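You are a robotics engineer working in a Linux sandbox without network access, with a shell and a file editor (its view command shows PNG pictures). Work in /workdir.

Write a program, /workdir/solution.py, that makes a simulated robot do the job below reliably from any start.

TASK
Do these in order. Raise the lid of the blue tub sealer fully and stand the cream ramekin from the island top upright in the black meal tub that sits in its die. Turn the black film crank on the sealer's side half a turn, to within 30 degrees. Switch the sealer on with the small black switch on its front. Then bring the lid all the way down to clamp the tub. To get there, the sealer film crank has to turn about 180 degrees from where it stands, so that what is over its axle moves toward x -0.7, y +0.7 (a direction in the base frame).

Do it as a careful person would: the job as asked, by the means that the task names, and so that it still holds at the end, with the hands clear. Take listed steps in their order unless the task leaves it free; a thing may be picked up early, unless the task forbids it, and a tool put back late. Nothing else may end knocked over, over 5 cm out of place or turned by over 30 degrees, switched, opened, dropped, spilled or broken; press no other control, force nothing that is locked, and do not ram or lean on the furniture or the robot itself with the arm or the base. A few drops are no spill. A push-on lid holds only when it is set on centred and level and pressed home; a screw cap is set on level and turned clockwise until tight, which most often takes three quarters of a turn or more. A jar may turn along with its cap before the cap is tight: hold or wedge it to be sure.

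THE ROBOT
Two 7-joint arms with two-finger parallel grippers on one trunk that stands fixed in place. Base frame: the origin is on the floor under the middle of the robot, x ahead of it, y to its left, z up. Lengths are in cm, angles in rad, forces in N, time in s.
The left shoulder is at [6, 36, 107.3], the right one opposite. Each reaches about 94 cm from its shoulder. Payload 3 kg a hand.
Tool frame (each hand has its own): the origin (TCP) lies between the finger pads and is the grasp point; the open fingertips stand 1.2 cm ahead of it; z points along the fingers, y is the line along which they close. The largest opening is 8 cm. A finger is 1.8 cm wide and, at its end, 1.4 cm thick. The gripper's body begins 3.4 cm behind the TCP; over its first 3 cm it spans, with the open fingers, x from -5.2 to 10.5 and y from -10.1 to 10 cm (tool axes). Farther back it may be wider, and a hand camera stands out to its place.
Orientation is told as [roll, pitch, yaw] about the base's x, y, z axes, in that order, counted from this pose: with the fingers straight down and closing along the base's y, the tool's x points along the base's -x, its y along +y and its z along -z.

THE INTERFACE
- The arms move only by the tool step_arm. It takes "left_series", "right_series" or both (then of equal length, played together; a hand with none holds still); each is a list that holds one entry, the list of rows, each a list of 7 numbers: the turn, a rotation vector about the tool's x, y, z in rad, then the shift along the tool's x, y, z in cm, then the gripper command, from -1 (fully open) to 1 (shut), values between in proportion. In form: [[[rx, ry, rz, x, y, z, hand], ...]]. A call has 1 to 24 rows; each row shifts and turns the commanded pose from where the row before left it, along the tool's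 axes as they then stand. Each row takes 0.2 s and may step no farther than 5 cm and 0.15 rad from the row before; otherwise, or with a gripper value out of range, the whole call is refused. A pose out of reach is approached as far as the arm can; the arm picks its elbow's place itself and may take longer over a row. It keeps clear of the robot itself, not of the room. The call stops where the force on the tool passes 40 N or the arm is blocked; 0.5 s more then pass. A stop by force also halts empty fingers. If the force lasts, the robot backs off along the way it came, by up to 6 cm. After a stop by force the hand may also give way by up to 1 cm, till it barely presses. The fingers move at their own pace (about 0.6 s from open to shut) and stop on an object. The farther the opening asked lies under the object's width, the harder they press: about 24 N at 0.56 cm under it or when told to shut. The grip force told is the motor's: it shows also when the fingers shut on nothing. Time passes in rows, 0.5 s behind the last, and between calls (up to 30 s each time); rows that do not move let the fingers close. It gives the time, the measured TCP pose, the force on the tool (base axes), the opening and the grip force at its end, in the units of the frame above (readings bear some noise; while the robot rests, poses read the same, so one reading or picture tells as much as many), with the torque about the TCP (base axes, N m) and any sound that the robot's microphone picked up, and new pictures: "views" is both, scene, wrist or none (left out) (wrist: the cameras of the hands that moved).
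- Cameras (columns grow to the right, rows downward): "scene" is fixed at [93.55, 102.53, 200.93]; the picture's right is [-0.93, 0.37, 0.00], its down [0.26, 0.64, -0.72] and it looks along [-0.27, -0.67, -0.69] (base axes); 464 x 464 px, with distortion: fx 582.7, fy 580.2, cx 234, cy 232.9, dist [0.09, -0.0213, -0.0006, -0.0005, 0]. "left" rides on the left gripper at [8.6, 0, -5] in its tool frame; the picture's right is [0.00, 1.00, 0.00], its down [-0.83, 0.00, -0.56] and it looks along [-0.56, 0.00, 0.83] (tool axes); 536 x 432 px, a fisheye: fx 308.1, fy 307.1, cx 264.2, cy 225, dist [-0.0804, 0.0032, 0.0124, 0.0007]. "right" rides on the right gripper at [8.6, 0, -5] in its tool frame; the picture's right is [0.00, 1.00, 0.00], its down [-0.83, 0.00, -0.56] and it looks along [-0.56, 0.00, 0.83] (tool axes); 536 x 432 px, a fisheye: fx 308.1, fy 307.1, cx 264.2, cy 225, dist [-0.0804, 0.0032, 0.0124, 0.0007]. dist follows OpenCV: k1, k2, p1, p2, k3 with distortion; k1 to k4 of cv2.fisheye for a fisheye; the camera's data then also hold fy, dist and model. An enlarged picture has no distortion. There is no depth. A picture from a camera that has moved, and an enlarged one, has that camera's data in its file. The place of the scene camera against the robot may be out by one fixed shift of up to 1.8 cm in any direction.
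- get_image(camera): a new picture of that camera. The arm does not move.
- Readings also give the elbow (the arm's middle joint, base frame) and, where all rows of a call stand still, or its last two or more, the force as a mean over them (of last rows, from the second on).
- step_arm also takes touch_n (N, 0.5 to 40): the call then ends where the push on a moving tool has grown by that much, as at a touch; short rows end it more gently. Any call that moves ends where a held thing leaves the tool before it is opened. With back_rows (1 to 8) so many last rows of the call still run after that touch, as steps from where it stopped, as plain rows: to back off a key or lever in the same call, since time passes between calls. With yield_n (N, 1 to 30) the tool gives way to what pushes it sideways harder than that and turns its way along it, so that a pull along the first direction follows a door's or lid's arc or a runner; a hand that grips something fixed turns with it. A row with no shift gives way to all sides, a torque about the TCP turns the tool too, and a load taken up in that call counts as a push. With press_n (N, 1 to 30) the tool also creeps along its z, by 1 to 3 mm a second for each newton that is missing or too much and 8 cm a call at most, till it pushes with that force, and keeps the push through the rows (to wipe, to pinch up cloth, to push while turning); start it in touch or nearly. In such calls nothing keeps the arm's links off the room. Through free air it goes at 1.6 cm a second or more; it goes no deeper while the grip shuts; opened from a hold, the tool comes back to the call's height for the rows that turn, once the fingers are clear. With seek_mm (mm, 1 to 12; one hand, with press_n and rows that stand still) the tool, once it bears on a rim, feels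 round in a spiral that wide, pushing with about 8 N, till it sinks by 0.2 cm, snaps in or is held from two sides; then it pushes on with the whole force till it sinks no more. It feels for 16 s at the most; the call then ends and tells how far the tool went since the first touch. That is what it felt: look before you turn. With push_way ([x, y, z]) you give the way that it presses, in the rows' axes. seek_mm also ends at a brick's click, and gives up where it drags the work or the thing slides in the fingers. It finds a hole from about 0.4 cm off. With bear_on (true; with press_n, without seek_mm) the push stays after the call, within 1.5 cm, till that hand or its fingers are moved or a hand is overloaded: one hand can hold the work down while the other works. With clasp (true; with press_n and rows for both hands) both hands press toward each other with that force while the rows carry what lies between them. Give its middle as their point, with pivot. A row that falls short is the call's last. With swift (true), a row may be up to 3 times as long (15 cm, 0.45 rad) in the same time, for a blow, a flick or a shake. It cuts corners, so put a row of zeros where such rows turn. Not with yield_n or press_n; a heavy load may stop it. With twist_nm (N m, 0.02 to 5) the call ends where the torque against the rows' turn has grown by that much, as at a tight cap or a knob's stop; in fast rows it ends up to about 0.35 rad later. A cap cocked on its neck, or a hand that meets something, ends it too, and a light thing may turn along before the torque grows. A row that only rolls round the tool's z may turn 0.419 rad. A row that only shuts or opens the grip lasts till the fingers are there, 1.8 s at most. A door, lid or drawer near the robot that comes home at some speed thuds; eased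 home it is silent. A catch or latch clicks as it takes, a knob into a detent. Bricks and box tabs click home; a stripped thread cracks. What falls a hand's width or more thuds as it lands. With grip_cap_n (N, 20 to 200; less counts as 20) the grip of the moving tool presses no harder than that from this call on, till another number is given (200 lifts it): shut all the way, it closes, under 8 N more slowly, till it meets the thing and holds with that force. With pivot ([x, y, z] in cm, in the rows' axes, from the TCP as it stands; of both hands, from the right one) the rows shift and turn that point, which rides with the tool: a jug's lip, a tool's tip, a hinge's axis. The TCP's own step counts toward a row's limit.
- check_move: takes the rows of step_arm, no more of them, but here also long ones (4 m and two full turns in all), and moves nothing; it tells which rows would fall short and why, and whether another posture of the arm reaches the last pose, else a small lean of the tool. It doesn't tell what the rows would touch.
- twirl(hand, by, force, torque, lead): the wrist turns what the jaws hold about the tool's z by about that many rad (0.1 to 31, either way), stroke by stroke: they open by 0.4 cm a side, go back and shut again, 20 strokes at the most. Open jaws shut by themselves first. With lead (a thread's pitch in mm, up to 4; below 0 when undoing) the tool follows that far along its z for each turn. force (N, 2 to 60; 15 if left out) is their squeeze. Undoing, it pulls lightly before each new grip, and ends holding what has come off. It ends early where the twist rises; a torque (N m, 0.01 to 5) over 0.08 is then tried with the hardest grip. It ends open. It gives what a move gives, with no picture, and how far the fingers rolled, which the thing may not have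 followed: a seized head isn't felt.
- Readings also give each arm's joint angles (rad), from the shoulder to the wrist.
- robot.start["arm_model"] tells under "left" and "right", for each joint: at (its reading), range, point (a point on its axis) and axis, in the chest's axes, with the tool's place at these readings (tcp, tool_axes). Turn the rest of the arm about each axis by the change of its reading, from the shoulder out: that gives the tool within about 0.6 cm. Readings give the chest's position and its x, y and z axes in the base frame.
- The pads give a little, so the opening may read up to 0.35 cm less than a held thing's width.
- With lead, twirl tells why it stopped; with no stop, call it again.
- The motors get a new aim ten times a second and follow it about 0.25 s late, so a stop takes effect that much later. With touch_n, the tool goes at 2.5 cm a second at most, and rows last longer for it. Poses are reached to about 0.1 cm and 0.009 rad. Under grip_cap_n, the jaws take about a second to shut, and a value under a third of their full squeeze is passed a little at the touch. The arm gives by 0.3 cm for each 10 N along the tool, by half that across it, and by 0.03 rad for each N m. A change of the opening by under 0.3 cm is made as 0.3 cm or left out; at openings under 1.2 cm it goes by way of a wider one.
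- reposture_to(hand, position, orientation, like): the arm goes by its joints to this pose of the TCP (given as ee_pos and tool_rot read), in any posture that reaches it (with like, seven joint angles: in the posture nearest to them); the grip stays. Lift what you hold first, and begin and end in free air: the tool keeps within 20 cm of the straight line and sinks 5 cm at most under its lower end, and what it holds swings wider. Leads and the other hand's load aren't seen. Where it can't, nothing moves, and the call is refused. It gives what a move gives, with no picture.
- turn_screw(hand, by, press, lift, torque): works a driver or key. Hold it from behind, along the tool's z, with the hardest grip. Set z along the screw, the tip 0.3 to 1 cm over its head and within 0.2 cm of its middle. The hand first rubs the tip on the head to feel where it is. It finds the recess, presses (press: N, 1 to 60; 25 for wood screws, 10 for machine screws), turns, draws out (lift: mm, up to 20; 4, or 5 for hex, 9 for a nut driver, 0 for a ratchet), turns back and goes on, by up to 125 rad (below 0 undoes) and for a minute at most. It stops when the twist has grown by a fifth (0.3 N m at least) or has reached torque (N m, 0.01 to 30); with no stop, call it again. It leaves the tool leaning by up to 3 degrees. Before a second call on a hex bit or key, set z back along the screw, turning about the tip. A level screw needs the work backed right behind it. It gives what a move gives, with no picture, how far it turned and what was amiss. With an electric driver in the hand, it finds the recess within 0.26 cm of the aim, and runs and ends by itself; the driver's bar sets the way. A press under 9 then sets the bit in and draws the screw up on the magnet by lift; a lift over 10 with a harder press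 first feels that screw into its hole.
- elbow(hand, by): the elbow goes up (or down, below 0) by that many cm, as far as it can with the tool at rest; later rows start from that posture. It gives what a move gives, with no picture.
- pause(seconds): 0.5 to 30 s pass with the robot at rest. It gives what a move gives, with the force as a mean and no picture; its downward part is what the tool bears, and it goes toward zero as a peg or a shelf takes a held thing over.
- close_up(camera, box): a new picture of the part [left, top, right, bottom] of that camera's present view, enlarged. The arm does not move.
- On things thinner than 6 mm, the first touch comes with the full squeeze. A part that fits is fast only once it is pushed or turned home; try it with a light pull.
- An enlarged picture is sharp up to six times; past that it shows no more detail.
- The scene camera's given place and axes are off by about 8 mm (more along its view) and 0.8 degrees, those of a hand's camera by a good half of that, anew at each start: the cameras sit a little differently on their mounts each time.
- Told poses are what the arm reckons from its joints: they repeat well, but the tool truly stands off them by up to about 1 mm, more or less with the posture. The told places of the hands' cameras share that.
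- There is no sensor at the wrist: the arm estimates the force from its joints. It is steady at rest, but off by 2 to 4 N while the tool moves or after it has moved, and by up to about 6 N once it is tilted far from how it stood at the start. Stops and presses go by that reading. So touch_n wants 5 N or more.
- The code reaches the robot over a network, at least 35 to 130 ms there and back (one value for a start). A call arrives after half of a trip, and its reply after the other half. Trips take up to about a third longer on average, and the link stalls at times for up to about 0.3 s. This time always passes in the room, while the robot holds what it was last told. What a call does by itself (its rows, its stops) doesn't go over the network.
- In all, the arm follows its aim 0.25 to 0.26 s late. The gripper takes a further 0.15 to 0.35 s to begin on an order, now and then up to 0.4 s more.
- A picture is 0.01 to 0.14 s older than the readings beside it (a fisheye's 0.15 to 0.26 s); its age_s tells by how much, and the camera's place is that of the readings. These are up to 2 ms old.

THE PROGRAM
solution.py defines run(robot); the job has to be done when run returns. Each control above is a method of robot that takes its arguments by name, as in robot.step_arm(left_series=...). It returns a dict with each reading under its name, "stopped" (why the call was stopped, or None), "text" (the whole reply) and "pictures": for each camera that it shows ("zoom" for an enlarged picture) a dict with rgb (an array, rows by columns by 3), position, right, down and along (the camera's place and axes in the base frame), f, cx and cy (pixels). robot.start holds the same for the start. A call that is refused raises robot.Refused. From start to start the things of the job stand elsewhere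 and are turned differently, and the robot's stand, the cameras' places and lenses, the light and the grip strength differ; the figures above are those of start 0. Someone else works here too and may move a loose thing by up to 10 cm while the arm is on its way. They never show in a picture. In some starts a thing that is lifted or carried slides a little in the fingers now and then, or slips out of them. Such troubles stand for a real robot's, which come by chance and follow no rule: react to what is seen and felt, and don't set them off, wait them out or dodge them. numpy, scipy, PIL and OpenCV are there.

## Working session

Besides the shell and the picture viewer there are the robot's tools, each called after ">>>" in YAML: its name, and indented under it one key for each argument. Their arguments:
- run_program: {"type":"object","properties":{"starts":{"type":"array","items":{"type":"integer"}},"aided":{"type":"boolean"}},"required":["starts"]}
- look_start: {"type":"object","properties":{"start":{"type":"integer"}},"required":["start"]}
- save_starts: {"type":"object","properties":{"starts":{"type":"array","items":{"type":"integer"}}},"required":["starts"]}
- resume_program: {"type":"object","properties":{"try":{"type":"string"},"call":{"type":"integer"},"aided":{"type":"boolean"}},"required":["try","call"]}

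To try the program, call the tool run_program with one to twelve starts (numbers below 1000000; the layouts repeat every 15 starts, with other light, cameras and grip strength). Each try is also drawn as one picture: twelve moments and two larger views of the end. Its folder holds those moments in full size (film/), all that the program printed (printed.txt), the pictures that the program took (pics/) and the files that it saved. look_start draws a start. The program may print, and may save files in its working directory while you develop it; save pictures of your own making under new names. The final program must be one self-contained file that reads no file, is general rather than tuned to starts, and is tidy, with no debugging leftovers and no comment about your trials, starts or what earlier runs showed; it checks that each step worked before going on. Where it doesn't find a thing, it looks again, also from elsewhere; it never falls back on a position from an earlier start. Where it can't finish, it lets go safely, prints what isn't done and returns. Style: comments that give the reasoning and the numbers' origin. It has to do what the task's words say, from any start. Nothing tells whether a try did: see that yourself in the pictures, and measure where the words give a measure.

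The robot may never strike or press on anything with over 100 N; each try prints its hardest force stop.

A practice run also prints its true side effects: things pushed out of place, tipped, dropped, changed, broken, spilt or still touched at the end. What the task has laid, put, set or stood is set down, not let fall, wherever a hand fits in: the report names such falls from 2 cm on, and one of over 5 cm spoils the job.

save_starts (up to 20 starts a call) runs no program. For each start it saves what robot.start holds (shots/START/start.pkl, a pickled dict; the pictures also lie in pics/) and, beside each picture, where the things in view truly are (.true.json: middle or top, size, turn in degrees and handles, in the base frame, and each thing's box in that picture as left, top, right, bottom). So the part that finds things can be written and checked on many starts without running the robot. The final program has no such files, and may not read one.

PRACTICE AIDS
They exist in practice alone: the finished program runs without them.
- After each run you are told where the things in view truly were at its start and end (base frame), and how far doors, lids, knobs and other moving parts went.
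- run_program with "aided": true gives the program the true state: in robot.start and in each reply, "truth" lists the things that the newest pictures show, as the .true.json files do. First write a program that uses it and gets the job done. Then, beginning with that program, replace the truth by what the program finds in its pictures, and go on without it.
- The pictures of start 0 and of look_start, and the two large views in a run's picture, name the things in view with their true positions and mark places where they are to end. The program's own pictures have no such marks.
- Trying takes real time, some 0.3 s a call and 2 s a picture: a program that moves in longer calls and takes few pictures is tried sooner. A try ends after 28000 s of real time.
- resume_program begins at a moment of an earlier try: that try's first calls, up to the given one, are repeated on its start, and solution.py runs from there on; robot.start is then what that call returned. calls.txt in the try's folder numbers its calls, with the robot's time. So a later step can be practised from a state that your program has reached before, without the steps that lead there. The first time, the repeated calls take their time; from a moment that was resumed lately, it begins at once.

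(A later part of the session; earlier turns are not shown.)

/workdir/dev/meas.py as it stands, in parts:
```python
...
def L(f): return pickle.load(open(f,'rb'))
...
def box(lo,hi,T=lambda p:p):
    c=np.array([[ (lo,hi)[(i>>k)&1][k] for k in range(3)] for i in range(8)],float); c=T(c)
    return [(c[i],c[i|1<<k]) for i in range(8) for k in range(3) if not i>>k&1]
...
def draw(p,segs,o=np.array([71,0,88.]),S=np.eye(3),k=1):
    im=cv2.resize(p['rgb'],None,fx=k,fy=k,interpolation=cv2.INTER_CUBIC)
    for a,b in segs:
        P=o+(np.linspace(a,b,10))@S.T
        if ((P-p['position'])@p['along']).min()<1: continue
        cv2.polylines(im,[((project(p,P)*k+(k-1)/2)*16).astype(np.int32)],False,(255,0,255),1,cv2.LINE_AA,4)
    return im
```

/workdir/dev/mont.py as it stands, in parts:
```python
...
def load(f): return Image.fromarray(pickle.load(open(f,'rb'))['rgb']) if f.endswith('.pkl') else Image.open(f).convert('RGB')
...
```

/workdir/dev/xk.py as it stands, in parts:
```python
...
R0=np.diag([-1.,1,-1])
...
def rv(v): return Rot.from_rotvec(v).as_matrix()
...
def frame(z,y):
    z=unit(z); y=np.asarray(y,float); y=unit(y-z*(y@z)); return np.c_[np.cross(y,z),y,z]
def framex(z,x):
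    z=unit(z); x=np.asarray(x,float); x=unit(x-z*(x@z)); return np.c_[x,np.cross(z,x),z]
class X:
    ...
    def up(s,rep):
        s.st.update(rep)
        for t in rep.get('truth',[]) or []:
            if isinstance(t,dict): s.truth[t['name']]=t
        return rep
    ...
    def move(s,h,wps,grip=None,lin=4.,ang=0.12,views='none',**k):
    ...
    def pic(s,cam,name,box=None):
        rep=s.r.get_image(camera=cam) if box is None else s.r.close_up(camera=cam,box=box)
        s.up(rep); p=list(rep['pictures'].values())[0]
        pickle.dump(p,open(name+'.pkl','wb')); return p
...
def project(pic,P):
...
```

View /workdir/pics/m.png

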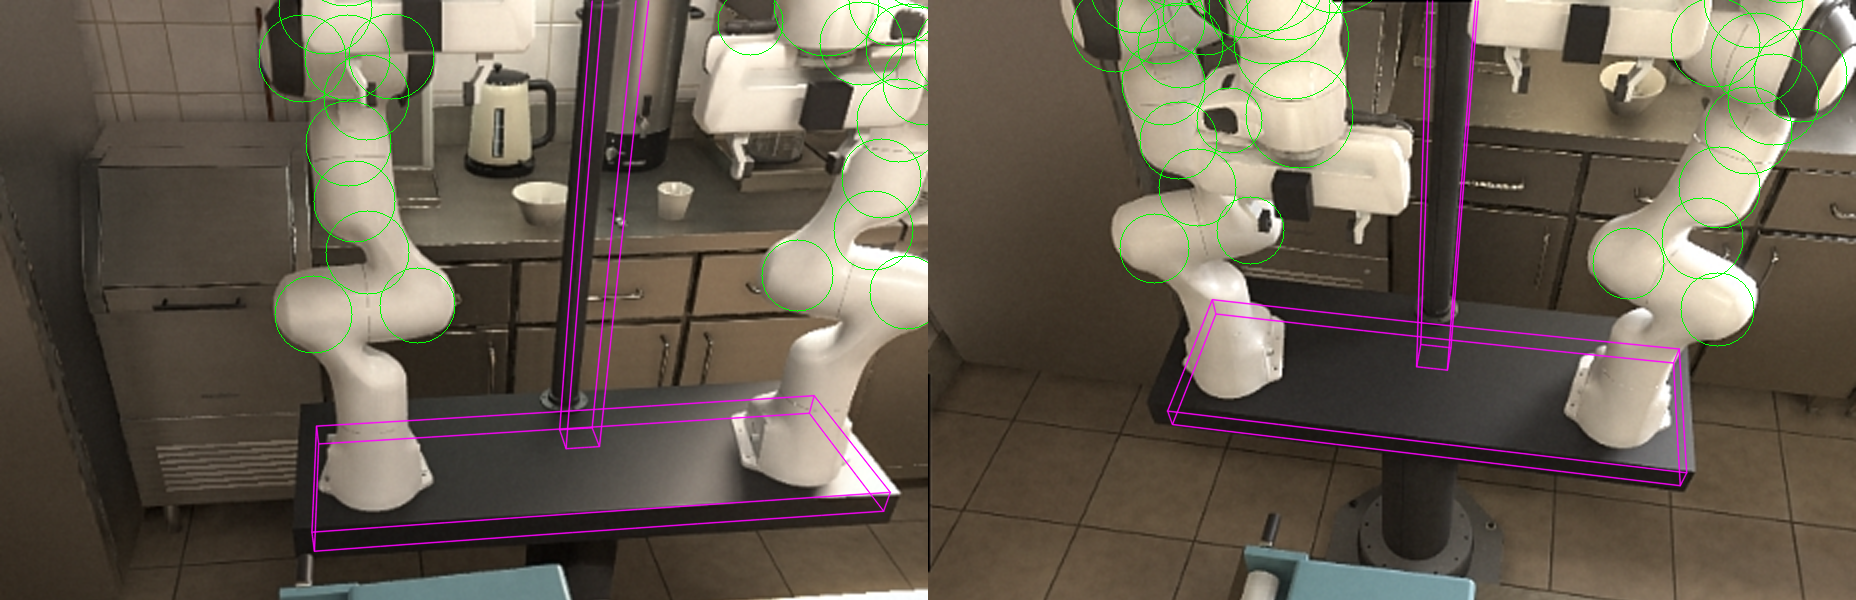

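```bash
cd /workdir/dev; cat > p1_base.py <<'E'
"""Load a tub sealer: lid up, ramekin in, film crank half a turn, switch on, lid clamped.

The sealer is bolted down, so it is located once, precisely, and its lid, crank and switch
are then worked along their known arcs.  For every move many grasps are tried on a model of
the arms and the room, and the one with the most room to spare is taken.  Every step is
checked by feel and in a picture before the next one begins.

Lengths are in cm and forces in N.  Joint angles are in rad, all other angles in degrees.
A pose is a 4 x 4 matrix.
"""
from collections import namedtuple

import cv2
import numpy as np
from scipy.ndimage import gaussian_filter, map_coordinates, maximum_filter
from scipy.optimize import least_squares
from scipy.sparse.csgraph import dijkstra
from scipy.spatial.transform import Rotation


class Failure(Exception):
    """A step did not work; the text says why."""


# --------------------------------------------------------------------------------------
# Poses.  Every function broadcasts, so that many candidates are handled at once.
# --------------------------------------------------------------------------------------

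X, Y, Z = 0, 1, 2


def shift(x, y, z):
    offset = np.stack(np.broadcast_arrays(x, y, z), -1)
    pose = np.tile(np.eye(4), offset.shape[:-1] + (1, 1))
    pose[..., :3, 3] = offset
    return pose


def spin(axis, degrees):
    angle = np.radians(degrees)
    pose = np.tile(np.eye(4), np.shape(angle) + (1, 1))
    i, j = (axis + 1) % 3, (axis + 2) % 3
    pose[..., i, i] = pose[..., j, j] = np.cos(angle)
    pose[..., j, i] = np.sin(angle)
    pose[..., i, j] = -np.sin(angle)
    return pose


def make_pose(position, axes):
    pose = shift(*position)
    pose[:3, :3] = axes
    return pose


def apply(pose, points):
    """Points (m, 3) given in the pose's frame, in the frame that the pose is given in."""
    return np.asarray(points) @ np.swapaxes(pose[..., :3, :3], -1, -2) + pose[..., None, :3, 3]


def place_of(pose):
    return pose[..., :3, 3]


def dot(a, b):
    return (a * b).sum(-1)


def length(vectors):
    return np.sqrt(dot(vectors, vectors))


def grid(*values):
    """Every combination of the values, as one flat array for each argument."""
    return [axis.ravel().astype(float) for axis in np.meshgrid(*values, indexing="ij")]


def wrap(degrees):
    return (degrees + 180.0) % 360.0 - 180.0


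def steps(first, last, longest):
    """Evenly spaced values from first to last, no farther apart than longest."""
    return np.linspace(first, last, max(1, int(np.ceil(abs(last - first) / longest))) + 1)


# --------------------------------------------------------------------------------------
# The things of the job, as measured in close-up pictures.
# Sealer frame: origin on the island top under the sealer's middle, x along the lid's hinge
# (the crank is on the -x side), y toward the front, z up.
# --------------------------------------------------------------------------------------

LID_REST, LID_OPEN = 3.0, 85.0      # resting on the tub, and at its back stop; clamped is 0
LID_BAR = (0.0, 26.15, 0.2)         # middle of the handle's bar, lid frame
CRANK_GRIP = (-17.5, 0.0, 3.4)      # outer half of the 5 cm long grip, crank frame
SWITCH_THROW = 50.0                 # the lever points 25 degrees down when off, 25 up when on
SWITCH_TIP = (0.0, 2.3, 0.0)        # 0.4 cm short of the lever's end, switch frame
TUB_FLOOR = (0.0, 3.0, 6.5)         # middle of the tub's floor
TUB_RIM = 11.2                      # height of the tub's flange
RAMEKIN_RADIUS, RAMEKIN_HEIGHT, RAMEKIN_WALL = 4.3, 4.0, 0.4


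def lid_frame(angle):
    return shift(0, -9.2, 13.5) @ spin(X, angle)


def crank_frame(angle):
    """Angles count in the asked sense: from the top over the front to the bottom."""
    return shift(0, -13.7, 9.0) @ spin(X, -angle)


def switch_frame(angle):
    return shift(10.0, 15.0, 3.6) @ spin(X, angle - SWITCH_THROW / 2)


# Solids as (lowest corner, highest corner) in the sealer frame.
FIXED_SOLIDS = {
    "island": ((-20.6, -21, -88), (150, 80, 0)),
    "housing": ((-13, -16.3, 0), (13, 15, 6)),
    "die": ((-13.1, -8, 6), (13.1, 12, 10.8)),
    "tub flange": ((-10.3, -4.7, 10), (10.3, 10.7, TUB_RIM)),
    "film roll": ((-13.1, -16.4, 6), (13.1, -8.2, 13)),
    "crank": ((-19.4, -18, 4.7), (-13, -9.4, 13.3)),        # all that it sweeps
    "switch": ((9.3, 15, 2), (10.7, 17.8, 5.2)),
    # Flat things (thermometer, cloth) may lie anywhere on the island top.
    "flat things": ((-20.6, 15, 0), (40, 80, 2.9)),
    # The island beyond the sealer is crowded, with things that get taller farther out.
    "low things": ((14.5, -21, 0), (40, 19, 4.2)),
    "printer": ((18, -21, 0), (40, 10, 12)),
    "socket": ((23, -24, 0), (40, -11, 28)),
    "tall things": ((31, -21, 0), (150, 80, 31)),
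}
LID_SOLIDS = {      # lid frame
    "lid": ((-12.2, -0.3, -2.7), (12.2, 21.9, 1.3)),
    "handle": ((-6.6, 21.9, -0.7), (6.6, 27.1, 1.1)),
}
ROBOT_SOLIDS = {    # base frame
    "platform": ((-25, -51, 0), (18, 51, 74)),
    "mast": ((-23, -4, 74), (-15, 4, 220)),
    "behind": ((-130, -200, 0), (-30, 200, 250)),           # never looked at, so kept out of
}
E
cat > p2_arm.py <<'E'


# --------------------------------------------------------------------------------------
# The arms.  The link lengths are the distances between the joint points of arm_model.
# --------------------------------------------------------------------------------------

HANDS = ("left", "right")
OTHER = {"left": "right", "right": "left"}
SHOULDER = {"left": np.array([6, 36, 107.3]), "right": np.array([6, -36, 107.3])}
UPPER_ARM, FOREARM, ELBOW_OFFSET, WRIST_OFFSET, WRIST_TO_TCP = 31.6, 38.4, 8.25, 8.8, 20.7
# For each joint: quarter turns about x, then the offsets along x and z from the joint before.
LINKS = ((0, 0, 0), (-1, 0, 0), (1, 0, UPPER_ARM), (1, ELBOW_OFFSET, 0),
         (-1, -ELBOW_OFFSET, FOREARM), (1, 0, 0), (1, WRIST_OFFSET, WRIST_TO_TCP))
# A joint's angle in that chain is its reading times JOINT_SIGN plus JOINT_ZERO.
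JOINT_SIGN = {"left": np.array([-1, 1, -1, -1, -1, -1, -1]),
              "right": np.array([1, 1, 1, -1, 1, -1, 1])}
JOINT_ZERO = np.array([0, 0, 0, 0, 0, np.pi, np.pi])
# The ranges of arm_model, but with joint 4 stopping short of the stretched arm (0.47).
JOINT_LOW = np.array([-2.86, -1.72, -2.86, 0.55, -2.86, -0.57, -3.64])
JOINT_HIGH = np.array([2.86, 1.72, 2.86, 3.03, 2.86, 3.12, 2.07])
# Folded up over its own shoulder, fingers down, 55 cm over the island.
PARKED = np.array([0.0, -0.65, 0.0, 1.6, 0.0, 2.19, 0.0])

# Balls that cover the links, fitted to pictures: joint frame, x, y, z, radius.
ARM_BALLS = np.array([
    (0, 0, 0, -27, 8), (0, 0, 0, -15, 6), (0, 0, -7.5, 0, 5.6), (1, 0, 0, 7.5, 5.6),
    (1, 0, -8, 1, 6), (1, 0, -15, 0, 5.8), (2, 0, 0, -9, 6), (2, 4, 2.5, -4, 5.8),
    (2, 8.25, 5.6, 0, 5.6), (3, 0, 0, 5.6, 5.6), (3, -4.5, 4, 2.5, 5.8), (3, -8.25, 9, 0, 6),
    (4, 0, 0, -23, 5.8), (4, 0, 4.5, -18, 4.8), (4, 0, 7.5, -13, 3.8), (4, 0, 8.5, -7, 4),
    (4, 0, 8.3, 0, 5), (5, 0, 0, 0, 5.2), (5, 4.5, 0, 0, 5.2), (5, 8.8, 3.6, 0, 4.8),
    (5, 8.8, -1, 0, 4.8), (6, 0, 0, -13.5, 4.8), (6, 0, -6.5, -12.3, 3)])
FIXED_BALLS, UPPER_BALLS, WRIST_BALLS = 4, 8, 16    # where the list passes to the next part
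# Tool frame: x, y, z, radius.  The body, the block on its back, the camera on its bracket.
HAND_BALLS = np.array(
    [(x, y, z, 2.0) for x in (-1.2, 1.2) for y in np.linspace(-8.3, 8.3, 7)
     for z in (-5.3, -8.0, -10.6)]
    + [(-3.4, y, z, 2.0) for y in (-0.8, 0.8) for z in (-5.2, -8.0)]
    + [(8.3, 0, -5.5, 2.6), (5.0, 0, -6.5, 2.4)])
FULL_OPENING = 8.0


def finger_balls(opening):
    return np.array([(0, side * (opening / 2 + y), z, radius) for side in (-1, 1)
                     for y, z, radius in ((0.7, 0.35, 0.95), (0.9, -1, 1.0), (1.6, -2.5, 1.2))])


def joint_frames(hand, joints):
    """The poses (..., 7, 4, 4) of the seven joint frames; the last one is the tool's."""
    angles = joints * JOINT_SIGN[hand] + JOINT_ZERO
    cos, sin = np.cos(angles), np.sin(angles)
    frames = np.zeros(angles.shape + (4, 4))
    frames[..., 3, 3] = 1
    (x, y, z), origin = np.eye(3), SHOULDER[hand]
    for i, (quarter, along_x, along_z) in enumerate(LINKS):
        if quarter:
            y, z = quarter * z, -quarter * y
        origin = origin + along_x * x + along_z * z
        c, s = cos[..., i, None], sin[..., i, None]
        x, y = c * x + s * y, c * y - s * x
        for column, vector in enumerate((x, y, z, origin)):
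            frames[..., i, :3, column] = vector
    return frames


def postures(hand, pose, last_joint):
    """The four postures (..., 4, 7) that reach a pose with joint 7 given; NaN where none does.

    Joint 7 fixes the wrist point.  The triangle of shoulder, elbow and wrist then gives
    joint 4 and the forearm's angle to the line from wrist to shoulder.  Two values of
    joint 6 give that angle, and for each the upper arm can be aimed in two ways.
    """
    a7 = (last_joint * JOINT_SIGN[hand][6] + JOINT_ZERO[6])[..., None]
    x6 = pose[..., :3, X] * np.cos(a7) - pose[..., :3, Y] * np.sin(a7)
    y6 = -pose[..., :3, Z]
    line = SHOULDER[hand] - (place_of(pose) + WRIST_TO_TCP * y6 - WRIST_OFFSET * x6)
    span = length(line)
    line = line / span[..., None]
    upper, upper_skew = np.hypot(UPPER_ARM, ELBOW_OFFSET), np.arctan2(ELBOW_OFFSET, UPPER_ARM)
    fore, fore_skew = np.hypot(FOREARM, ELBOW_OFFSET), np.arctan2(ELBOW_OFFSET, FOREARM)
    found = []
    with np.errstate(invalid="ignore", divide="ignore"):
        at_wrist = np.arccos((span**2 + fore**2 - upper**2) / (2 * span * fore)) + fore_skew
        at_elbow = np.arccos((upper**2 + fore**2 - span**2) / (2 * upper * fore))
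        a4 = at_elbow - np.pi - upper_skew - fore_skew
        sin4, cos4 = np.sin(a4)[..., None], np.cos(a4)[..., None]
        along_x, along_y = -dot(x6, line), -dot(y6, line)
        spread = np.arccos(np.cos(at_wrist) / np.hypot(along_x, along_y))
        for a6 in (np.arctan2(along_x, along_y) + side * spread for side in (1, -1)):
            sin6, cos6 = np.sin(a6)[..., None], np.cos(a6)[..., None]
            z5, x5 = sin6 * x6 + cos6 * y6, cos6 * x6 - sin6 * y6
            x4 = line - dot(line, z5)[..., None] * z5
            x4 /= length(x4)[..., None]
            a5 = np.arctan2(-dot(x5, np.cross(x4, z5)), dot(x5, x4))
            z3, x3 = sin4 * x4 + cos4 * z5, cos4 * x4 - sin4 * z5
            for side in (1, -1):
                a2 = side * np.arccos(z3[..., Z])
                a1 = np.arctan2(side * z3[..., Y], side * z3[..., X])
                outward = np.cos(a1) * x3[..., X] + np.sin(a1) * x3[..., Y]
                a3 = np.arctan2(np.cos(a1) * x3[..., Y] - np.sin(a1) * x3[..., X],
                                np.cos(a2) * outward - np.sin(a2) * x3[..., Z])
                found.append(np.stack(np.broadcast_arrays(a1, a2, a3, a4, a5, a6, a7[..., 0]), -1))
    joints = (np.stack(found, -2) - JOINT_ZERO) * JOINT_SIGN[hand]
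    middle = (JOINT_LOW + JOINT_HIGH) / 2
    return (joints - middle + np.pi) % (2 * np.pi) - np.pi + middle


def track(hand, joints, goals):
    """Where step_arm takes the joints (n, 7) for goals nearby: it moves them least."""
    for _ in range(2):
        frames = joint_frames(hand, joints)
        tool, axes = frames[:, -1], frames[:, :, :3, Z] * JOINT_SIGN[hand][:, None]
        levers = (place_of(tool)[:, None] - place_of(frames)) / 100
        rates = np.concatenate([np.cross(axes, levers), axes], -1)
        turn = np.cross(tool[:, :3, :3], goals[:, :3, :3], axis=1).sum(-1) / 2
        error = np.concatenate([(place_of(goals) - place_of(tool)) / 100, turn], -1)
        normal = np.swapaxes(rates, 1, 2) @ rates + 1e-7 * np.eye(6)
        joints = joints + (rates @ np.linalg.solve(normal, error[..., None]))[..., 0]
    return joints


def joint_margin(joints):
    """How far the joint nearest to its end is from it; below 0 for a posture that is none."""
    return np.nan_to_num(np.minimum(joints - JOINT_LOW, JOINT_HIGH - joints).min(-1), nan=-1.0)


def arm_centres(frames):
    links = frames[..., ARM_BALLS[:, 0].astype(int), :3, :]
    return (links[..., :3] @ ARM_BALLS[:, 1:4, None])[..., 0] + links[..., 3]


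def whole_arm_balls(hand, joints):
    """The balls (n, 4) of links, hand and fingers in the base frame."""
    frames = joint_frames(hand, joints)
    tool = np.vstack([HAND_BALLS, finger_balls(FULL_OPENING)])
    return np.vstack([np.c_[arm_centres(frames), ARM_BALLS[:, 4]],
                      np.c_[apply(frames[-1], tool[:, :3]), tool[:, 3]]])
E
cat > p3_plan.py <<'E'


# --------------------------------------------------------------------------------------
# Planning.  The robot does not keep clear of the room, so every move is checked here.
# --------------------------------------------------------------------------------------

# Gaps that count as ample for fingers, hand and arm: the first two cover the errors of
# locating; the arm also needs room because its elbow's place is only predicted.
AMPLE_GAPS = np.array([0.5, 1.5, 4.0])
LEAST_ROOM = 0.4            # the least share of those gaps that is accepted
TRAVEL_GAP = 4.0            # kept on the way from one job to the next
AMPLE_MARGIN, LEAST_MARGIN = 0.35, 0.1      # from the joints' ends
LONGEST_JOINT_STEP = 0.4    # between poses of a path; more means a singular posture is near

Plan = namedtuple("Plan", "score hand choice path joints")


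def solid(frame, corners):
    """A box as (the pose that takes base points to its middle and axes, its half sizes)."""
    low, high = np.array(corners, float)
    return np.linalg.inv(frame @ shift(*(low + high) / 2)), (high - low) / 2


def gap_to_solids(centres, radii, solids):
    """The least gap between balls (..., m) and boxes; below 0 where they overlap."""
    points = centres.reshape(-1, 3).T.astype(np.float32)
    nearest = np.full(points.shape[1], np.inf, np.float32)
    for inverse, half in solids:
        inverse = inverse.astype(np.float32)
        outside = np.abs(inverse[:3, :3] @ points + inverse[:3, 3:])
        outside -= half.astype(np.float32)[:, None]
        nearest = np.minimum(nearest, (np.maximum(outside, 0) ** 2).sum(0))
    return (np.sqrt(nearest).reshape(centres.shape[:-1]) - radii).min(-1)


def gap_to_balls(centres, radii, others, other_radii):
    squares = (dot(centres, centres)[..., None] + dot(others, others)[..., None, :]
               - 2 * centres @ np.swapaxes(others, -1, -2))
    return (np.sqrt(np.maximum(squares, 0)) - radii[:, None] - other_radii).min((-1, -2))


def tool_gaps(poses, solids, opening, touched=()):
    """The gaps (..., 2) of fingers and hand; the fingers may come close to what is touched."""
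    fingers = finger_balls(opening)
    untouched = [box for name, box in solids.items() if name not in touched]
    return np.stack([gap_to_solids(apply(poses, fingers[:, :3]), fingers[:, 3], untouched),
                     gap_to_solids(apply(poses, HAND_BALLS[:, :3]), HAND_BALLS[:, 3],
                                   solids.values())], -1)


def arm_gap(hand, joints, solids, other_arm):
    """The arm's gap to the room, to the other arm and to its own upper part."""
    frames = joint_frames(hand, joints)
    centres, radii = arm_centres(frames), ARM_BALLS[:, 4]
    corners = np.vstack([HAND_BALLS[::5], HAND_BALLS[-2:], finger_balls(FULL_OPENING)[::3]])
    centres = np.concatenate([centres, apply(frames[..., -1, :, :], corners[:, :3])], -2)
    radii = np.concatenate([radii, corners[:, 3] + 1.0])
    moving, upper, wrist = slice(FIXED_BALLS, None), slice(UPPER_BALLS), slice(WRIST_BALLS, None)
    links = slice(FIXED_BALLS, len(ARM_BALLS))
    return np.minimum.reduce([
        gap_to_solids(centres[..., links, :], radii[links], solids.values()),
        gap_to_balls(centres[..., moving, :], radii[moving], other_arm[:, :3], other_arm[:, 3]),
        gap_to_balls(centres[..., wrist, :], radii[wrist], centres[..., upper, :], radii[upper])])


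def plan_paths(hand, now, other_arm, paths, scenes, opening, touched, costs):
    """Rate the candidate paths (c, t, 4, 4) for one hand; gives the feasible ones, best first.

    scenes holds the solids for each of the t poses.  The arm travels to a path's first pose
    by its joints, so it may begin in any posture; from there it follows by step_arm.
    """
    longest = np.hypot(UPPER_ARM, ELBOW_OFFSET) + np.hypot(FOREARM, ELBOW_OFFSET) + WRIST_OFFSET
    wrists = place_of(paths) - WRIST_TO_TCP * paths[..., :3, Z]
    choice = np.flatnonzero(length(wrists - SHOULDER[hand]).max(1) < longest)
    room = np.full(len(paths), np.inf)
    for t, solids in enumerate(scenes):
        gaps = tool_gaps(paths[choice, t], solids, opening, touched)
        room[choice] = np.minimum(room[choice], (gaps / AMPLE_GAPS[:2]).min(-1))
        choice = choice[room[choice] > LEAST_ROOM]

    joints = postures(hand, paths[choice, :1], np.linspace(JOINT_LOW[6], JOINT_HIGH[6], 24)[1:-1])
    usable = joint_margin(joints) > LEAST_MARGIN
    choice, joints = choice[np.nonzero(usable)[0]], joints[usable][:, None]
    for t in range(1, len(scenes)):
        ahead = track(hand, joints[:, -1], paths[choice, t])
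        usable = ((joint_margin(ahead) > LEAST_MARGIN)
                  & (np.abs(ahead - joints[:, -1]).max(-1) < LONGEST_JOINT_STEP))
        choice, joints = choice[usable], np.concatenate([joints, ahead[:, None]], 1)[usable]

    # Room and joint margin count up to what is ample.  Among equals, the path wins that is
    # nearest to the present posture and takes the least joint motion.
    strides = np.abs(np.diff(joints, axis=1, prepend=joints[:, :1])).max(-1)
    score = (np.minimum(joint_margin(joints).min(1) / AMPLE_MARGIN, 1) - costs[choice]
             - 0.06 * length(joints[:, 0] - now) - 0.05 * strides.sum(1) - strides.max(1))
    room = np.minimum(room[choice], 1)
    plans = []
    order = np.argsort(-(score + 2 * room))
    for batch in np.array_split(order, len(order) // 300 + 1):
        for t, solids in enumerate(scenes):
            gap = arm_gap(hand, joints[batch, t], solids, other_arm)
            room[batch] = np.minimum(room[batch], gap / AMPLE_GAPS[2])
            batch = batch[room[batch] > LEAST_ROOM]
        plans += [Plan(score[i] + 2 * room[i], hand, choice[i], paths[choice[i]], joints[i])
                  for i in batch]
        if sum(room[batch] == 1) > 20:      # the later batches cannot beat these
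            break
    return sorted(plans, key=lambda plan: -plan.score)


def plan_route(hand, start, goal, solids, other_arm, opening):
    """Postures to pass on a clear way by the joints, the goal included; None if there is none.

    A road map is drawn over random postures around the straight way; its edges are checked
    only once the shortest way uses them.
    """
    def gaps(joints):
        tool = tool_gaps(joint_frames(hand, joints)[:, -1], solids, opening).min(-1)
        return np.minimum(tool, arm_gap(hand, joints, solids, other_arm))

    ends = np.array([start, goal])
    end_gaps = gaps(ends)

    def clear(first, last):
        way = np.linspace(first, last, int(length(last - first) / 0.04) + 2)
        # Near an end, the gap that the end itself has must do; it has to grow from there.
        needed = (end_gaps - 0.3 + 4 * length(way[:, None] - ends)).min(1)
        return np.all(gaps(way) > np.minimum(needed, TRAVEL_GAP))

    if clear(start, goal):
        return [goal]
    random = np.random.default_rng(0)
    for count in (150, 600):
        # Half of the postures lie near the ends, where room is scarce.
        share = np.clip(random.uniform(-0.5, 1.5, (count, 1)), 0, 1)
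        nodes = start + share * (goal - start)
        nodes += random.uniform(0, 0.6, (count, 1)) * (PARKED - nodes) * [0, 1, 0, 1, 0, 1, 0]
        nodes += random.uniform(0.05, 0.5, (count, 1)) * random.normal(size=(count, 7))
        nodes = nodes[joint_margin(nodes) > LEAST_MARGIN]
        nodes = np.vstack([ends, nodes[gaps(nodes) > TRAVEL_GAP]])
        costs = length(nodes[:, None] - nodes) + 0.3        # each stop costs a little
        checked = set()
        for _ in range(3 * count):
            distance, before = dijkstra(costs, indices=0, return_predecessors=True)
            if np.isinf(distance[1]):
                break
            way = [1]
            while way[0] != 0:
                way.insert(0, before[way[0]])
            for edge in zip(way, way[1:]):
                if edge not in checked and not clear(*nodes[list(edge)]):
                    costs[edge] = costs[edge[::-1]] = np.inf
                    break
                checked.add(edge)
            else:
                return list(nodes[way[1:]])
    return None
E
cat p1_base.py p2_arm.py p3_plan.py > core.py; python3 -c "
from core import *
print(joint_frames('left',PARKED)[[3,6]].round(1))
"
grep -v '^left_\|^right_\|^chest' ../runs/003_start1/printed.txt | grep -i 'sound\|click' | head
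```

```text
[[[  0.6   0.8  -0.   -6.6]
  [  0.    0.   -1.   36. ]
  [ -0.8   0.6  -0.  137.4]
  [  0.    0.    0.    1. ]]

 [[ -1.   -0.    0.   28.7]
  [ -0.    1.   -0.   36. ]
  [ -0.   -0.   -1.  145.8]
  [  0.    0.    0.    1. ]]]
```

```bash
cd /workdir/dev; cat > p5_body.py <<'E'


# --------------------------------------------------------------------------------------
# The robot's controls, in terms of poses.
# --------------------------------------------------------------------------------------

FINGERS_DOWN = spin(Y, 180)     # the pose that the told orientations count from
ROWS_PER_CALL = 24


class Body:
    def __init__(self, robot):
        self.robot = robot
        self.readings = dict(robot.start)
        self.opening = dict.fromkeys(HANDS, FULL_OPENING)       # as last asked for

    def call(self, control, **arguments):
        reply = getattr(self.robot, control)(**arguments)
        self.readings.update(reply)
        return reply

    def tool(self, hand):
        axes = Rotation.from_euler("xyz", self.readings[hand + "_tool_rot"]).as_matrix()
        return make_pose(self.readings[hand + "_ee_pos"], axes) @ FINGERS_DOWN

    def joints(self, hand):
        return np.array(self.readings[hand + "_joint angles"])

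    def force(self, hand):
        return np.array(self.readings[hand + "_ft_force"])

    def width(self, hand):
        return self.readings[hand + "_grip_width"]

    def row(self, hand, turn=(0, 0, 0), offset=(0, 0, 0)):
        return [float(value) for value in (*turn, *offset, 1 - 2 * self.opening[hand] / FULL_OPENING)]

    def rows(self, hand, poses, pace):
        """Rows from where the tool is through the poses, each at most pace cm long."""
        rows, here = [], self.tool(hand)
        for goal in poses:
            turn = Rotation.from_matrix(here[:3, :3].T @ goal[:3, :3]).as_rotvec()
            offset = place_of(goal) - place_of(here)
            # The limits of a row are 5 cm and 0.15 rad; slow turns keep a grip calm.
            count = int(max(length(offset) / pace, length(turn) / 0.1)) + 1
            axes = here[:3, :3]
            for _ in range(count):
                rows.append(self.row(hand, turn / count, axes.T @ offset / count))
                axes = axes @ Rotation.from_rotvec(turn / count).as_matrix()
            here = goal
        return rows

    def follow(self, hand, poses, pace=2.5, **options):
        """Move through the poses; gives why the move was stopped, or None."""
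        rows = self.rows(hand, poses, pace)
        for first in range(0, len(rows), ROWS_PER_CALL):
            series = {hand + "_series": [rows[first:first + ROWS_PER_CALL]]}
            stopped = self.call("step_arm", views="none", **series, **options)["stopped"]
            if stopped:
                return stopped
        return None

    def can_follow(self, hand, poses):
        """Whether the robot itself finds the poses within reach from the present posture."""
        poses = [poses[int(i)] for i in np.linspace(0, len(poses) - 1, min(len(poses), ROWS_PER_CALL))]
        rows = []
        for here, goal in zip([self.tool(hand)] + poses, poses):
            change = np.linalg.inv(here) @ goal
            rows.append(self.row(hand, Rotation.from_matrix(change[:3, :3]).as_rotvec(), place_of(change)))
        return "short" not in self.call("check_move", **{hand + "_series": [rows]})["text"]

    def grip(self, hand, opening, **options):
        """Drive the fingers to an opening, 0 for a firm grip; gives the width they stop at."""
        self.opening[hand] = opening
        self.call("step_arm", views="none", **{hand + "_series": [[self.row(hand)]]}, **options)
        return self.width(hand)

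    def travel(self, hand, route):
        """Go by the joints through the postures; tells whether the last one was reached."""
        for goal in route:
            start = self.joints(hand)
            # Short legs hold the arm to the straight way in joint space that was checked.
            legs = int(np.abs(goal - start).max() / 0.8) + 1
            for joints in np.linspace(start, goal, legs + 1)[1:]:
                pose = joint_frames(hand, joints)[-1] @ FINGERS_DOWN
                try:
                    reply = self.call(
                        "reposture_to", hand=hand, position=place_of(pose).tolist(), like=joints.tolist(),
                        orientation=Rotation.from_matrix(pose[:3, :3]).as_euler("xyz").tolist())
                except self.robot.Refused as refusal:
                    print("refused", refusal)
                    return False
                if reply["stopped"] or np.abs(self.joints(hand) - joints).max() > 0.25:
                    return False
        return True

    def picture(self, camera, box=None):
        if box is None:
            reply = self.call("get_image", camera=camera)
        else:
            reply = self.call("close_up", camera=camera, box=[int(edge) for edge in box])
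        return next(iter(reply["pictures"].values()))
E
cat > p6_job.py <<'E'


# A part that turns about a fixed axis, and the ways to hold it.  grasps(angles) gives the
# tool's poses (candidates, angles, 4, 4) in the sealer frame; widths is what a good grip reads.
Hinged = namedtuple("Hinged", "name frame grasps costs opening widths stride touched")
BACK_OFF = shift(0, 0, np.array([-7.0, -3.5]))


def hinged_lid():
    """The bar is taken at any pitch about it, and with the fingers slanting across it."""
    along, pitch, slant, flip = grid([-2, 2], range(-45, 76, 15), range(-45, 46, 15), [0, 180])
    hold = (shift(*LID_BAR) @ shift(along, 0, 0) @ spin(X, 90 + pitch) @ spin(Y, slant)
            @ spin(Z, flip) @ shift(0, 0, 0.2))
    return Hinged("lid", lid_frame, lambda angles: lid_frame(angles) @ hold[:, None],
                  0.5 * (pitch / 60) ** 2 + 0.2 * (slant / 45) ** 2, 4.0, (1.2, 2.1), 7.0,
                  ("handle",))


def hinged_crank():
    """The grip is taken from its end, with the fingers along it or slanting across it."""
    roll, slant = grid(range(0, 360, 20), range(-60, 61, 15))
    hold = shift(*CRANK_GRIP) @ spin(X, roll) @ spin(Y, 90 + slant)
    return Hinged("crank", crank_frame, lambda angles: crank_frame(angles) @ hold[:, None],
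                  0.3 * np.sin(np.radians(roll)) ** 2 + 0.2 * (slant / 60) ** 2, 4.0, (1.2, 2.2),
                  10.0, ("crank", "flat things"))


def hinged_switch():
    """The lever is pinched by its sides from above; it turns between the pads as it is lifted."""
    pitch, slant, flip = grid(range(35, 76, 5), [-12, 0, 12], [0, 180])
    hold = spin(X, 90 + pitch) @ spin(Z, 90 + flip) @ spin(X, slant)

    def grasps(angles):
        return shift(*apply(switch_frame(angles), [SWITCH_TIP])[:, 0].T) @ hold[:, None]

    return Hinged("switch", switch_frame, grasps, 0.3 * ((pitch - 55) / 20) ** 2 + 0.03 * abs(slant),
                  2.6, (0.3, 1.4), 12.5, ("switch", "flat things"))


class Job:
    def __init__(self, body):
        self.body = body
        self.sealer = None          # its frame in the base frame
        self.lid = LID_REST         # its angle
        self.ramekin = None         # the middle of its foot, base frame

    def solids(self, lid=None):
        solids = {name: solid(np.eye(4), box) for name, box in ROBOT_SOLIDS.items()}
        solids.update({name: solid(self.sealer, box) for name, box in FIXED_SOLIDS.items()})
        frame = self.sealer @ lid_frame(self.lid if lid is None else lid)
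        solids.update({name: solid(frame, box) for name, box in LID_SOLIDS.items()})
        if self.ramekin is not None:
            r = RAMEKIN_RADIUS
            solids["ramekin"] = solid(make_pose(self.ramekin, self.sealer[:3, :3]),
                                      ((-r, -r, 0), (r, r, RAMEKIN_HEIGHT)))
        return solids

    def parking(self, hand):
        """The folded posture, turned so that the hand keeps away from sealer and other arm."""
        options = np.tile(PARKED, (7, 1))
        options[:, 0] = np.linspace(-0.9, 0.9, 7)
        places = place_of(joint_frames(hand, options)[:, -1])
        away = 2 * length(places - place_of(self.sealer)) + length(places - SHOULDER[OTHER[hand]])
        return options[np.argmax(away)]

    def travel(self, hand, goal):
        for _ in range(3):
            other = whole_arm_balls(OTHER[hand], self.body.joints(OTHER[hand]))
            route = plan_route(hand, self.body.joints(hand), goal, self.solids(), other,
                               self.body.opening[hand])
            if route is None:
                return False
            if self.body.travel(hand, route):
                return True
        return False

    def park(self, hand):
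        goal = self.parking(hand)
        return np.abs(self.body.joints(hand) - goal).max() < 0.1 or self.travel(hand, goal)

    def plan(self, paths, scenes, opening, touched, costs, hands=HANDS):
        plans = []
        for hand in hands:
            other = whole_arm_balls(OTHER[hand], self.parking(OTHER[hand]))
            plans += plan_paths(hand, self.body.joints(hand), other, paths, scenes, opening,
                                touched, costs)
        return sorted(plans, key=lambda plan: -plan.score)

    def begin(self, plans, opening):
        """Go to the start of the best plan that the robot itself agrees with; gives that plan."""
        for _ in range(4):
            if not plans:
                break
            plan = plans[0]
            if self.park(OTHER[plan.hand]) and self.travel(plan.hand, plan.joints[0]):
                if self.body.can_follow(plan.hand, plan.path):
                    self.body.grip(plan.hand, opening)
                    return plan
            plans = [other for other in plans if other.hand != plan.hand
                     or np.abs(other.joints - plan.joints).max() > 0.4]
        raise Failure("found no clear way for either arm")

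    def plan_stroke(self, part, first, goal):
        """The longest stroke toward the goal that leaves good room; gives its angles and plans."""
        options = []
        for share, handicap in ((1, 0), (0.55, 0.7), (0.35, 1.2)):
            angles = steps(first, first + share * (goal - first), part.stride)
            arc = self.sealer @ part.grasps(angles)
            paths = np.concatenate([arc[:, :1] @ BACK_OFF, arc, arc[:, -1:] @ BACK_OFF[::-1]], 1)
            lids = np.pad(angles, 2, "edge") if part.name == "lid" else [self.lid] * paths.shape[1]
            plans = self.plan(paths, [self.solids(lid) for lid in lids], part.opening,
                              part.touched, part.costs)
            if plans:
                options.append((plans[0].score - handicap, angles, plans))
                if plans[0].score > 1.8:
                    break
        if not options:
            raise Failure(f"neither arm reaches the {part.name}")
        return max(options, key=lambda option: option[0])[1:]

    def plan_carry(self, foot):
        """Plans that pinch the ramekin's wall, lift it over the die and stand it in the tub."""
        pick, place, lean, flip = grid(range(0, 360, 30), [45, 68, 90, 112, 135, 225, 248, 270, 292, 315],
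                                       [-20, 0, 20], [0, 180])
        turn = wrap(place - pick)
        pick, turn, lean, flip = (a[np.abs(turn) < 140] for a in (pick, turn, lean, flip))
        hold = (shift(0, RAMEKIN_RADIUS - RAMEKIN_WALL / 2, RAMEKIN_HEIGHT - 1.1)
                @ spin(Y, 180 + lean) @ spin(Z, flip))
        start = apply(np.linalg.inv(self.sealer), [foot])[0]
        high = TUB_RIM + 2.5
        share = np.r_[np.zeros(7), np.linspace(0, 1, 11), np.ones(6)]
        height = np.r_[start[Z] + np.array([10, 7, 3.5, 0]), np.linspace(start[Z], high, 5)[1:-1],
                       np.full(11, high), TUB_FLOOR[Z] + np.array([4, 1.5, 0, 3, 6, 9])]
        way = start + share[:, None] * (TUB_FLOOR - start)
        paths = (self.sealer @ shift(way[:, X], way[:, Y], height)
                 @ spin(Z, pick[:, None] + turn[:, None] * share) @ hold[:, None])
        solids = self.solids()
        solids.pop("ramekin", None)
        return self.plan(paths, [solids] * len(share), 2.4, ("flat things", "die", "tub flange"),
                         0.2 * (lean / 20) ** 2 + 0.3 * np.cos(np.radians(pick + turn)) ** 2)
E
cat > mock.py <<'E'
import json,pickle,time,sys
def truth_of(s):
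    T={}
    for c in ['scene','left','right']:
        for t in json.load(open(f'/workdir/shots/{s}/pics/000_{c}.true.json'))['things']: T.setdefault(t['name'],t)
    return T
def sealer_of(T):
    t=T['sealer lid']; u=np.array(t['axis'],float); u/=np.linalg.norm(u); v=np.cross([0,0,1],u)
    o=np.array(t['pivot'])+9.2*v; o[2]-=13.5
    return make_pose(o,np.c_[u,v,[0,0,1]])
class MockRobot:
    class Refused(Exception): pass
    def __init__(s,start):
        s.start=pickle.load(open(f'/workdir/shots/{start}/start.pkl','rb')); s.q={h:np.array(s.start[h+'_joint angles']) for h in HANDS}; s.legs=0
    def rep(s):
        r={'stopped':None,'text':''}
        for h in HANDS:
            P=joint_frames(h,s.q[h])[-1]@FINGERS_DOWN
            r.update({h+'_joint angles':s.q[h],h+'_ee_pos':P[:3,3],h+'_tool_rot':Rotation.from_matrix(P[:3,:3]).as_euler('xyz')})
        return r
    def reposture_to(s,hand,like,**k): s.q[hand]=np.array(like); s.legs+=1; return s.rep()
    def step_arm(s,**k): return s.rep()
    def check_move(s,**k): return s.rep()
E
cat > t_plan.py <<'E'
def show(name,job,p,n,t0,extra=''):
    print(f'   {name:14s} {p.hand:5s} score {p.score:.2f} n {n} margin {joint_margin(p.joints).min():.2f} cost/choice {p.choice} legs {job.body.robot.legs} {time.time()-t0:.1f}s',extra); job.body.robot.legs=0
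for s in sys.argv[1:]:
    T=truth_of(s); r=MockRobot(s); job=Job(Body(r)); job.sealer=sealer_of(T); job.ramekin=np.array(T['ramekin']['centre'])-[0,0,2]
    print('start',s)
    def swing(part,a,b):
        while abs(a-b)>1:
            t0=time.time(); angles,plans=job.plan_stroke(part,a,b); p=job.begin(plans,part.opening)
            show(f'{part.name} {a:.0f}-{angles[-1]:.0f}',job,p,len(plans),t0,round(part.costs[p.choice],2)); a=angles[-1]; r.q[p.hand]=p.joints[-1]; job.body.call('step_arm')
            if part.name=='lid': job.lid=a
    try:
        swing(hinged_lid(),3,85)
        t0=time.time(); plans=job.plan_carry(job.ramekin); p=job.begin(plans,2.4); show('carry',job,p,len(plans),t0); r.q[p.hand]=p.joints[-1]; job.body.call('step_arm'); job.ramekin=None
        swing(hinged_crank(),0,180); swing(hinged_switch(),0,50); swing(hinged_lid(),85,0)
    except Failure as e: print('   FAIL',e)
E
cat p1_base.py p2_arm.py p3_plan.py p5_body.py p6_job.py mock.py t_plan.py > tt.py; export OMP_NUM_THREADS=1 OPENBLAS_NUM_THREADS=1; (python3 tt.py 0 14 9 4 > o1.txt &  python3 tt.py 13 1 3 5 8 > o2.txt; wait); cat o1.txt o2.txt
```

```text
start 0
   lid 3-48       left  score 2.56 n 236 margin 0.44 cost/choice 175 legs 7 0.6s 0.0
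   lid 48-85      left  score 1.98 n 17 margin 0.35 cost/choice 9 legs 3 0.1s 0.3
   FAIL found no clear way for either arm
start 14
   lid 3-48       left  score 2.54 n 188 margin 0.36 cost/choice 175 legs 7 0.5s 0.0
   lid 48-68      left  score 2.52 n 156 margin 0.64 cost/choice 21 legs 1 0.1s 0.12
   lid 68-78      left  score 2.41 n 98 margin 0.46 cost/choice 7 legs 2 0.1s 0.28
   lid 78-85      left  score 1.49 n 17 margin 0.19 cost/choice 9 legs 3 0.1s 0.3
   carry          left  score 2.27 n 155 margin 0.30 cost/choice 159 legs 3 0.3s 
   crank 0-99     right score 1.94 n 26 margin 0.45 cost/choice 121 legs 5 0.2s 0.29
   crank 99-144   right score 2.01 n 14 margin 0.50 cost/choice 148 legs 2 0.1s 0.12
   crank 144-180  right score 1.71 n 8 margin 0.59 cost/choice 157 legs 2 0.1s 0.04
   FAIL neither arm reaches the switch
start 9
   lid 3-48       left  score 2.59 n 180 margin 0.41 cost/choice 175 legs 8 0.8s 0.0
   lid 48-85      left  score 2.44 n 217 margin 0.36 cost/choice 21 legs 1 0.3s 0.12
   carry          left  score 1.67 n 98 margin 0.18 cost/choice 464 legs 4 0.4s 
   crank 0-99     left  score 1.92 n 47 margin 0.35 cost/choice 130 legs 4 0.2s 0.29
   crank 99-144   left  score 2.01 n 24 margin 0.59 cost/choice 148 legs 2 0.1s 0.12
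   crank 144-180  right score 1.55 n 11 margin 0.35 cost/choice 157 legs 9 0.3s 0.04
   FAIL neither arm reaches the switch
start 4
   lid 3-85       right score 2.66 n 188 margin 0.72 cost/choice 49 legs 5 0.2s 0.0
   carry          right score 2.28 n 173 margin 0.29 cost/choice 506 legs 2 0.3s 
   FAIL neither arm reaches the crank
start 13
   lid 3-85       right score 2.08 n 17 margin 0.34 cost/choice 230 legs 4 0.2s 0.5
   carry          left  score 2.11 n 15 margin 0.47 cost/choice 237 legs 6 0.3s 
   crank 0-63     left  score 1.02 n 4 margin 0.14 cost/choice 102 legs 5 0.3s 0.14
   crank 63-127   right score 2.02 n 23 margin 0.35 cost/choice 139 legs 9 1.6s 0.22
   crank 127-180  right score 1.43 n 5 margin 0.37 cost/choice 157 legs 3 0.2s 0.04
   FAIL neither arm reaches the switch
start 1
   lid 3-48       left  score 2.67 n 214 margin 0.56 cost/choice 175 legs 5 0.3s 0.0
   lid 48-85      left  score 2.45 n 164 margin 0.50 cost/choice 7 legs 2 0.1s 0.28
   carry          left  score 2.50 n 521 margin 0.79 cost/choice 243 legs 3 0.6s 
   crank 0-99     left  score 1.96 n 49 margin 0.63 cost/choice 130 legs 6 0.8s 0.29
   crank 99-144   left  score 2.03 n 15 margin 0.35 cost/choice 148 legs 2 0.1s 0.12
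   crank 144-180  left  score 1.73 n 6 margin 0.49 cost/choice 157 legs 2 0.1s 0.04
   FAIL neither arm reaches the switch
start 3
   lid 3-85       right score 2.62 n 158 margin 0.59 cost/choice 51 legs 5 0.2s 0.02
   carry          right score 2.60 n 206 margin 0.74 cost/choice 50 legs 2 0.3s 
   crank 0-63     right score 0.70 n 6 margin 0.14 cost/choice 129 legs 4 0.6s 0.3
   FAIL neither arm reaches the crank
start 5
   lid 3-48       left  score 2.60 n 249 margin 0.45 cost/choice 175 legs 8 0.5s 0.0
   lid 48-85      left  score 2.59 n 185 margin 0.60 cost/choice 21 legs 1 0.1s 0.12
   carry          left  score 2.45 n 638 margin 0.36 cost/choice 506 legs 3 0.7s 
   crank 0-99     left  score 2.00 n 39 margin 0.65 cost/choice 130 legs 5 1.2s 0.29
   crank 99-144   left  score 2.05 n 10 margin 0.40 cost/choice 148 legs 2 0.1s 0.12
   crank 144-180  left  score 1.74 n 11 margin 0.50 cost/choice 157 legs 2 0.1s 0.04
   FAIL neither arm reaches the switch
start 8
   lid 3-85       left  score 2.49 n 42 margin 0.35 cost/choice 65 legs 5 0.1s 0.05
   carry          left  score 2.58 n 519 margin 0.85 cost/choice 554 legs 3 0.5s 
   crank 0-99     right score 1.99 n 69 margin 0.36 cost/choice 121 legs 6 0.5s 0.29
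   crank 99-144   right score 2.03 n 15 margin 0.54 cost/choice 148 legs 3 0.1s 0.12
   crank 144-180  right score 1.74 n 7 margin 0.38 cost/choice 157 legs 2 0.1s 0.04
   FAIL neither arm reaches the switch
```

```bash
cd /workdir; cat > dev/e3.py <<'E'
def run(robot):
    x=X(robot)
    def zoom(cam,name,P,half):
        p=x.pic(cam,name+'_w'); c=project(p,P); H,Wd=p['rgb'].shape[:2]
        c=np.clip(c,half,[Wd-half,H-half])
        b=[int(c[0]-half),int(c[1]-half),int(c[0]+half),int(c[1]+half)]
        z=x.pic(cam,name,b); pickle.dump((z,x.pose('right')),open(name+'_p.pkl','wb'))
    x.move('right',[(np.array([40,-22,135.]),R0)],grip=0.5)
    x.move('left',[(np.array([40,30,135.]),R0),(np.array([40,22,132.]),framex([0,-1,-0.3],[0,0,1]))])
    for i,a in enumerate([0,-90,90]):
        x.move('right',[(np.array([40,-18,135.]),rv([0,0,np.radians(a)])@R0)])
        zoom('left',f'h{i}',np.array([40,-18,141.]),105)
E
cat dev/xk.py dev/e3.py > solution.py
```

```text
(no output)
```

>>> run_program:
  starts: [1]

```text
start 1: the program ran to its end; ended at 16 s after 12 calls; force stops 0; side effects: none; picture: runs/004_start1/film.png
truly, at the start (base frame, cm): sealer lid middle [71.0, 2.4, 101.6], turned to 3.0 degrees (shut 0.0, open 85.0); ramekin middle [59.7, 31.3, 90.0], turned 3.0 degrees; sealer film crank middle [70.0, -13.7, 97.2], turned to -0.0 degrees (shut 0.0, open 360.0); tub sealer power switch middle [81.0, 16.4, 90.9], turned to -0.0 degrees (shut 0.0, open 50.0)
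truly, at the end (base frame, cm): sealer lid middle [71.0, 2.4, 101.6], turned to 3.0 degrees (shut 0.0, open 85.0); ramekin middle [59.7, 31.3, 90.0], turned 3.0 degrees; sealer film crank middle [70.0, -13.7, 97.2], turned to -0.0 degrees (shut 0.0, open 360.0); tub sealer power switch middle [81.0, 16.4, 90.9], turned to -0.0 degrees (shut 0.0, open 50.0)
truly, parts that move: sealer lid turns from 0 (shut) to 85 (open) degrees: 3 at the start, 3 to 3 on the way, 3 at the end; sealer film crank turns from 0 (shut) to 360 (open) degrees: -0 at the start, -0 to -0 on the way, -0 at the end; tub sealer power switch turns from 0 (shut) to 50 (open) degrees: -0 at the start, -0 to -0 on the way, -0 at the end
right t 1.4 err [-0.05  0.02 -0.07] 0.004 F [0.7, -0.8, 0.8] w 2.04 q [0.386, -0.494, 0.002, 1.84, 0.005, 1.796, 0.386] 
left t 6.6 err [ 0.08 -0.02 -0.1 ] 0.004 F [1.4, 2.6, -1.0] w 8.0 q [0.222, -0.712, -0.278, 2.409, 1.105, 1.501, 1.443] 
right t 7.6 err [ 0.01 -0.02  0.01] 0.002 F [0.0, -0.9, -0.2] w 2.04 q [0.4, -0.442, 0.059, 1.796, 0.026, 1.789, 0.459] 
right t 11.3 err [0.02 0.01 0.08] 0.005 F [0.8, -2.0, 0.5] w 2.04 q [0.105, -0.464, 0.26, 1.794, 0.113, 1.792, 1.937] 
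right t 15.8 err [-0.16 -0.14 -0.05] 1.555 F [0.5, -1.3, 0.1] w 2.04 q [-2.409, -1.518, 0.016, 1.513, 1.312, 3.117, 2.065]
```

```bash
cd /workdir/dev; python3 -c "
from meas import *
from PIL import Image
out=[]
for i in (0,1):
  z,(p,R)=L(f'../runs/004_start1/h{i}_p.pkl')
  segs=box([-3.2,-10.2,-12.6],[3.2,10.2,-3.4])+box([-5.2,-2,-8.4],[-3.2,2,-3.4])+box([-.9,1,-1],[.9,2.4,1.2])
  out.append(draw(z,segs,o=p,S=R,k=2)[100:950,100:1000])
Image.fromarray(np.hstack(out)).save('../pics/m.png')
"
```

```text
(no output)
```

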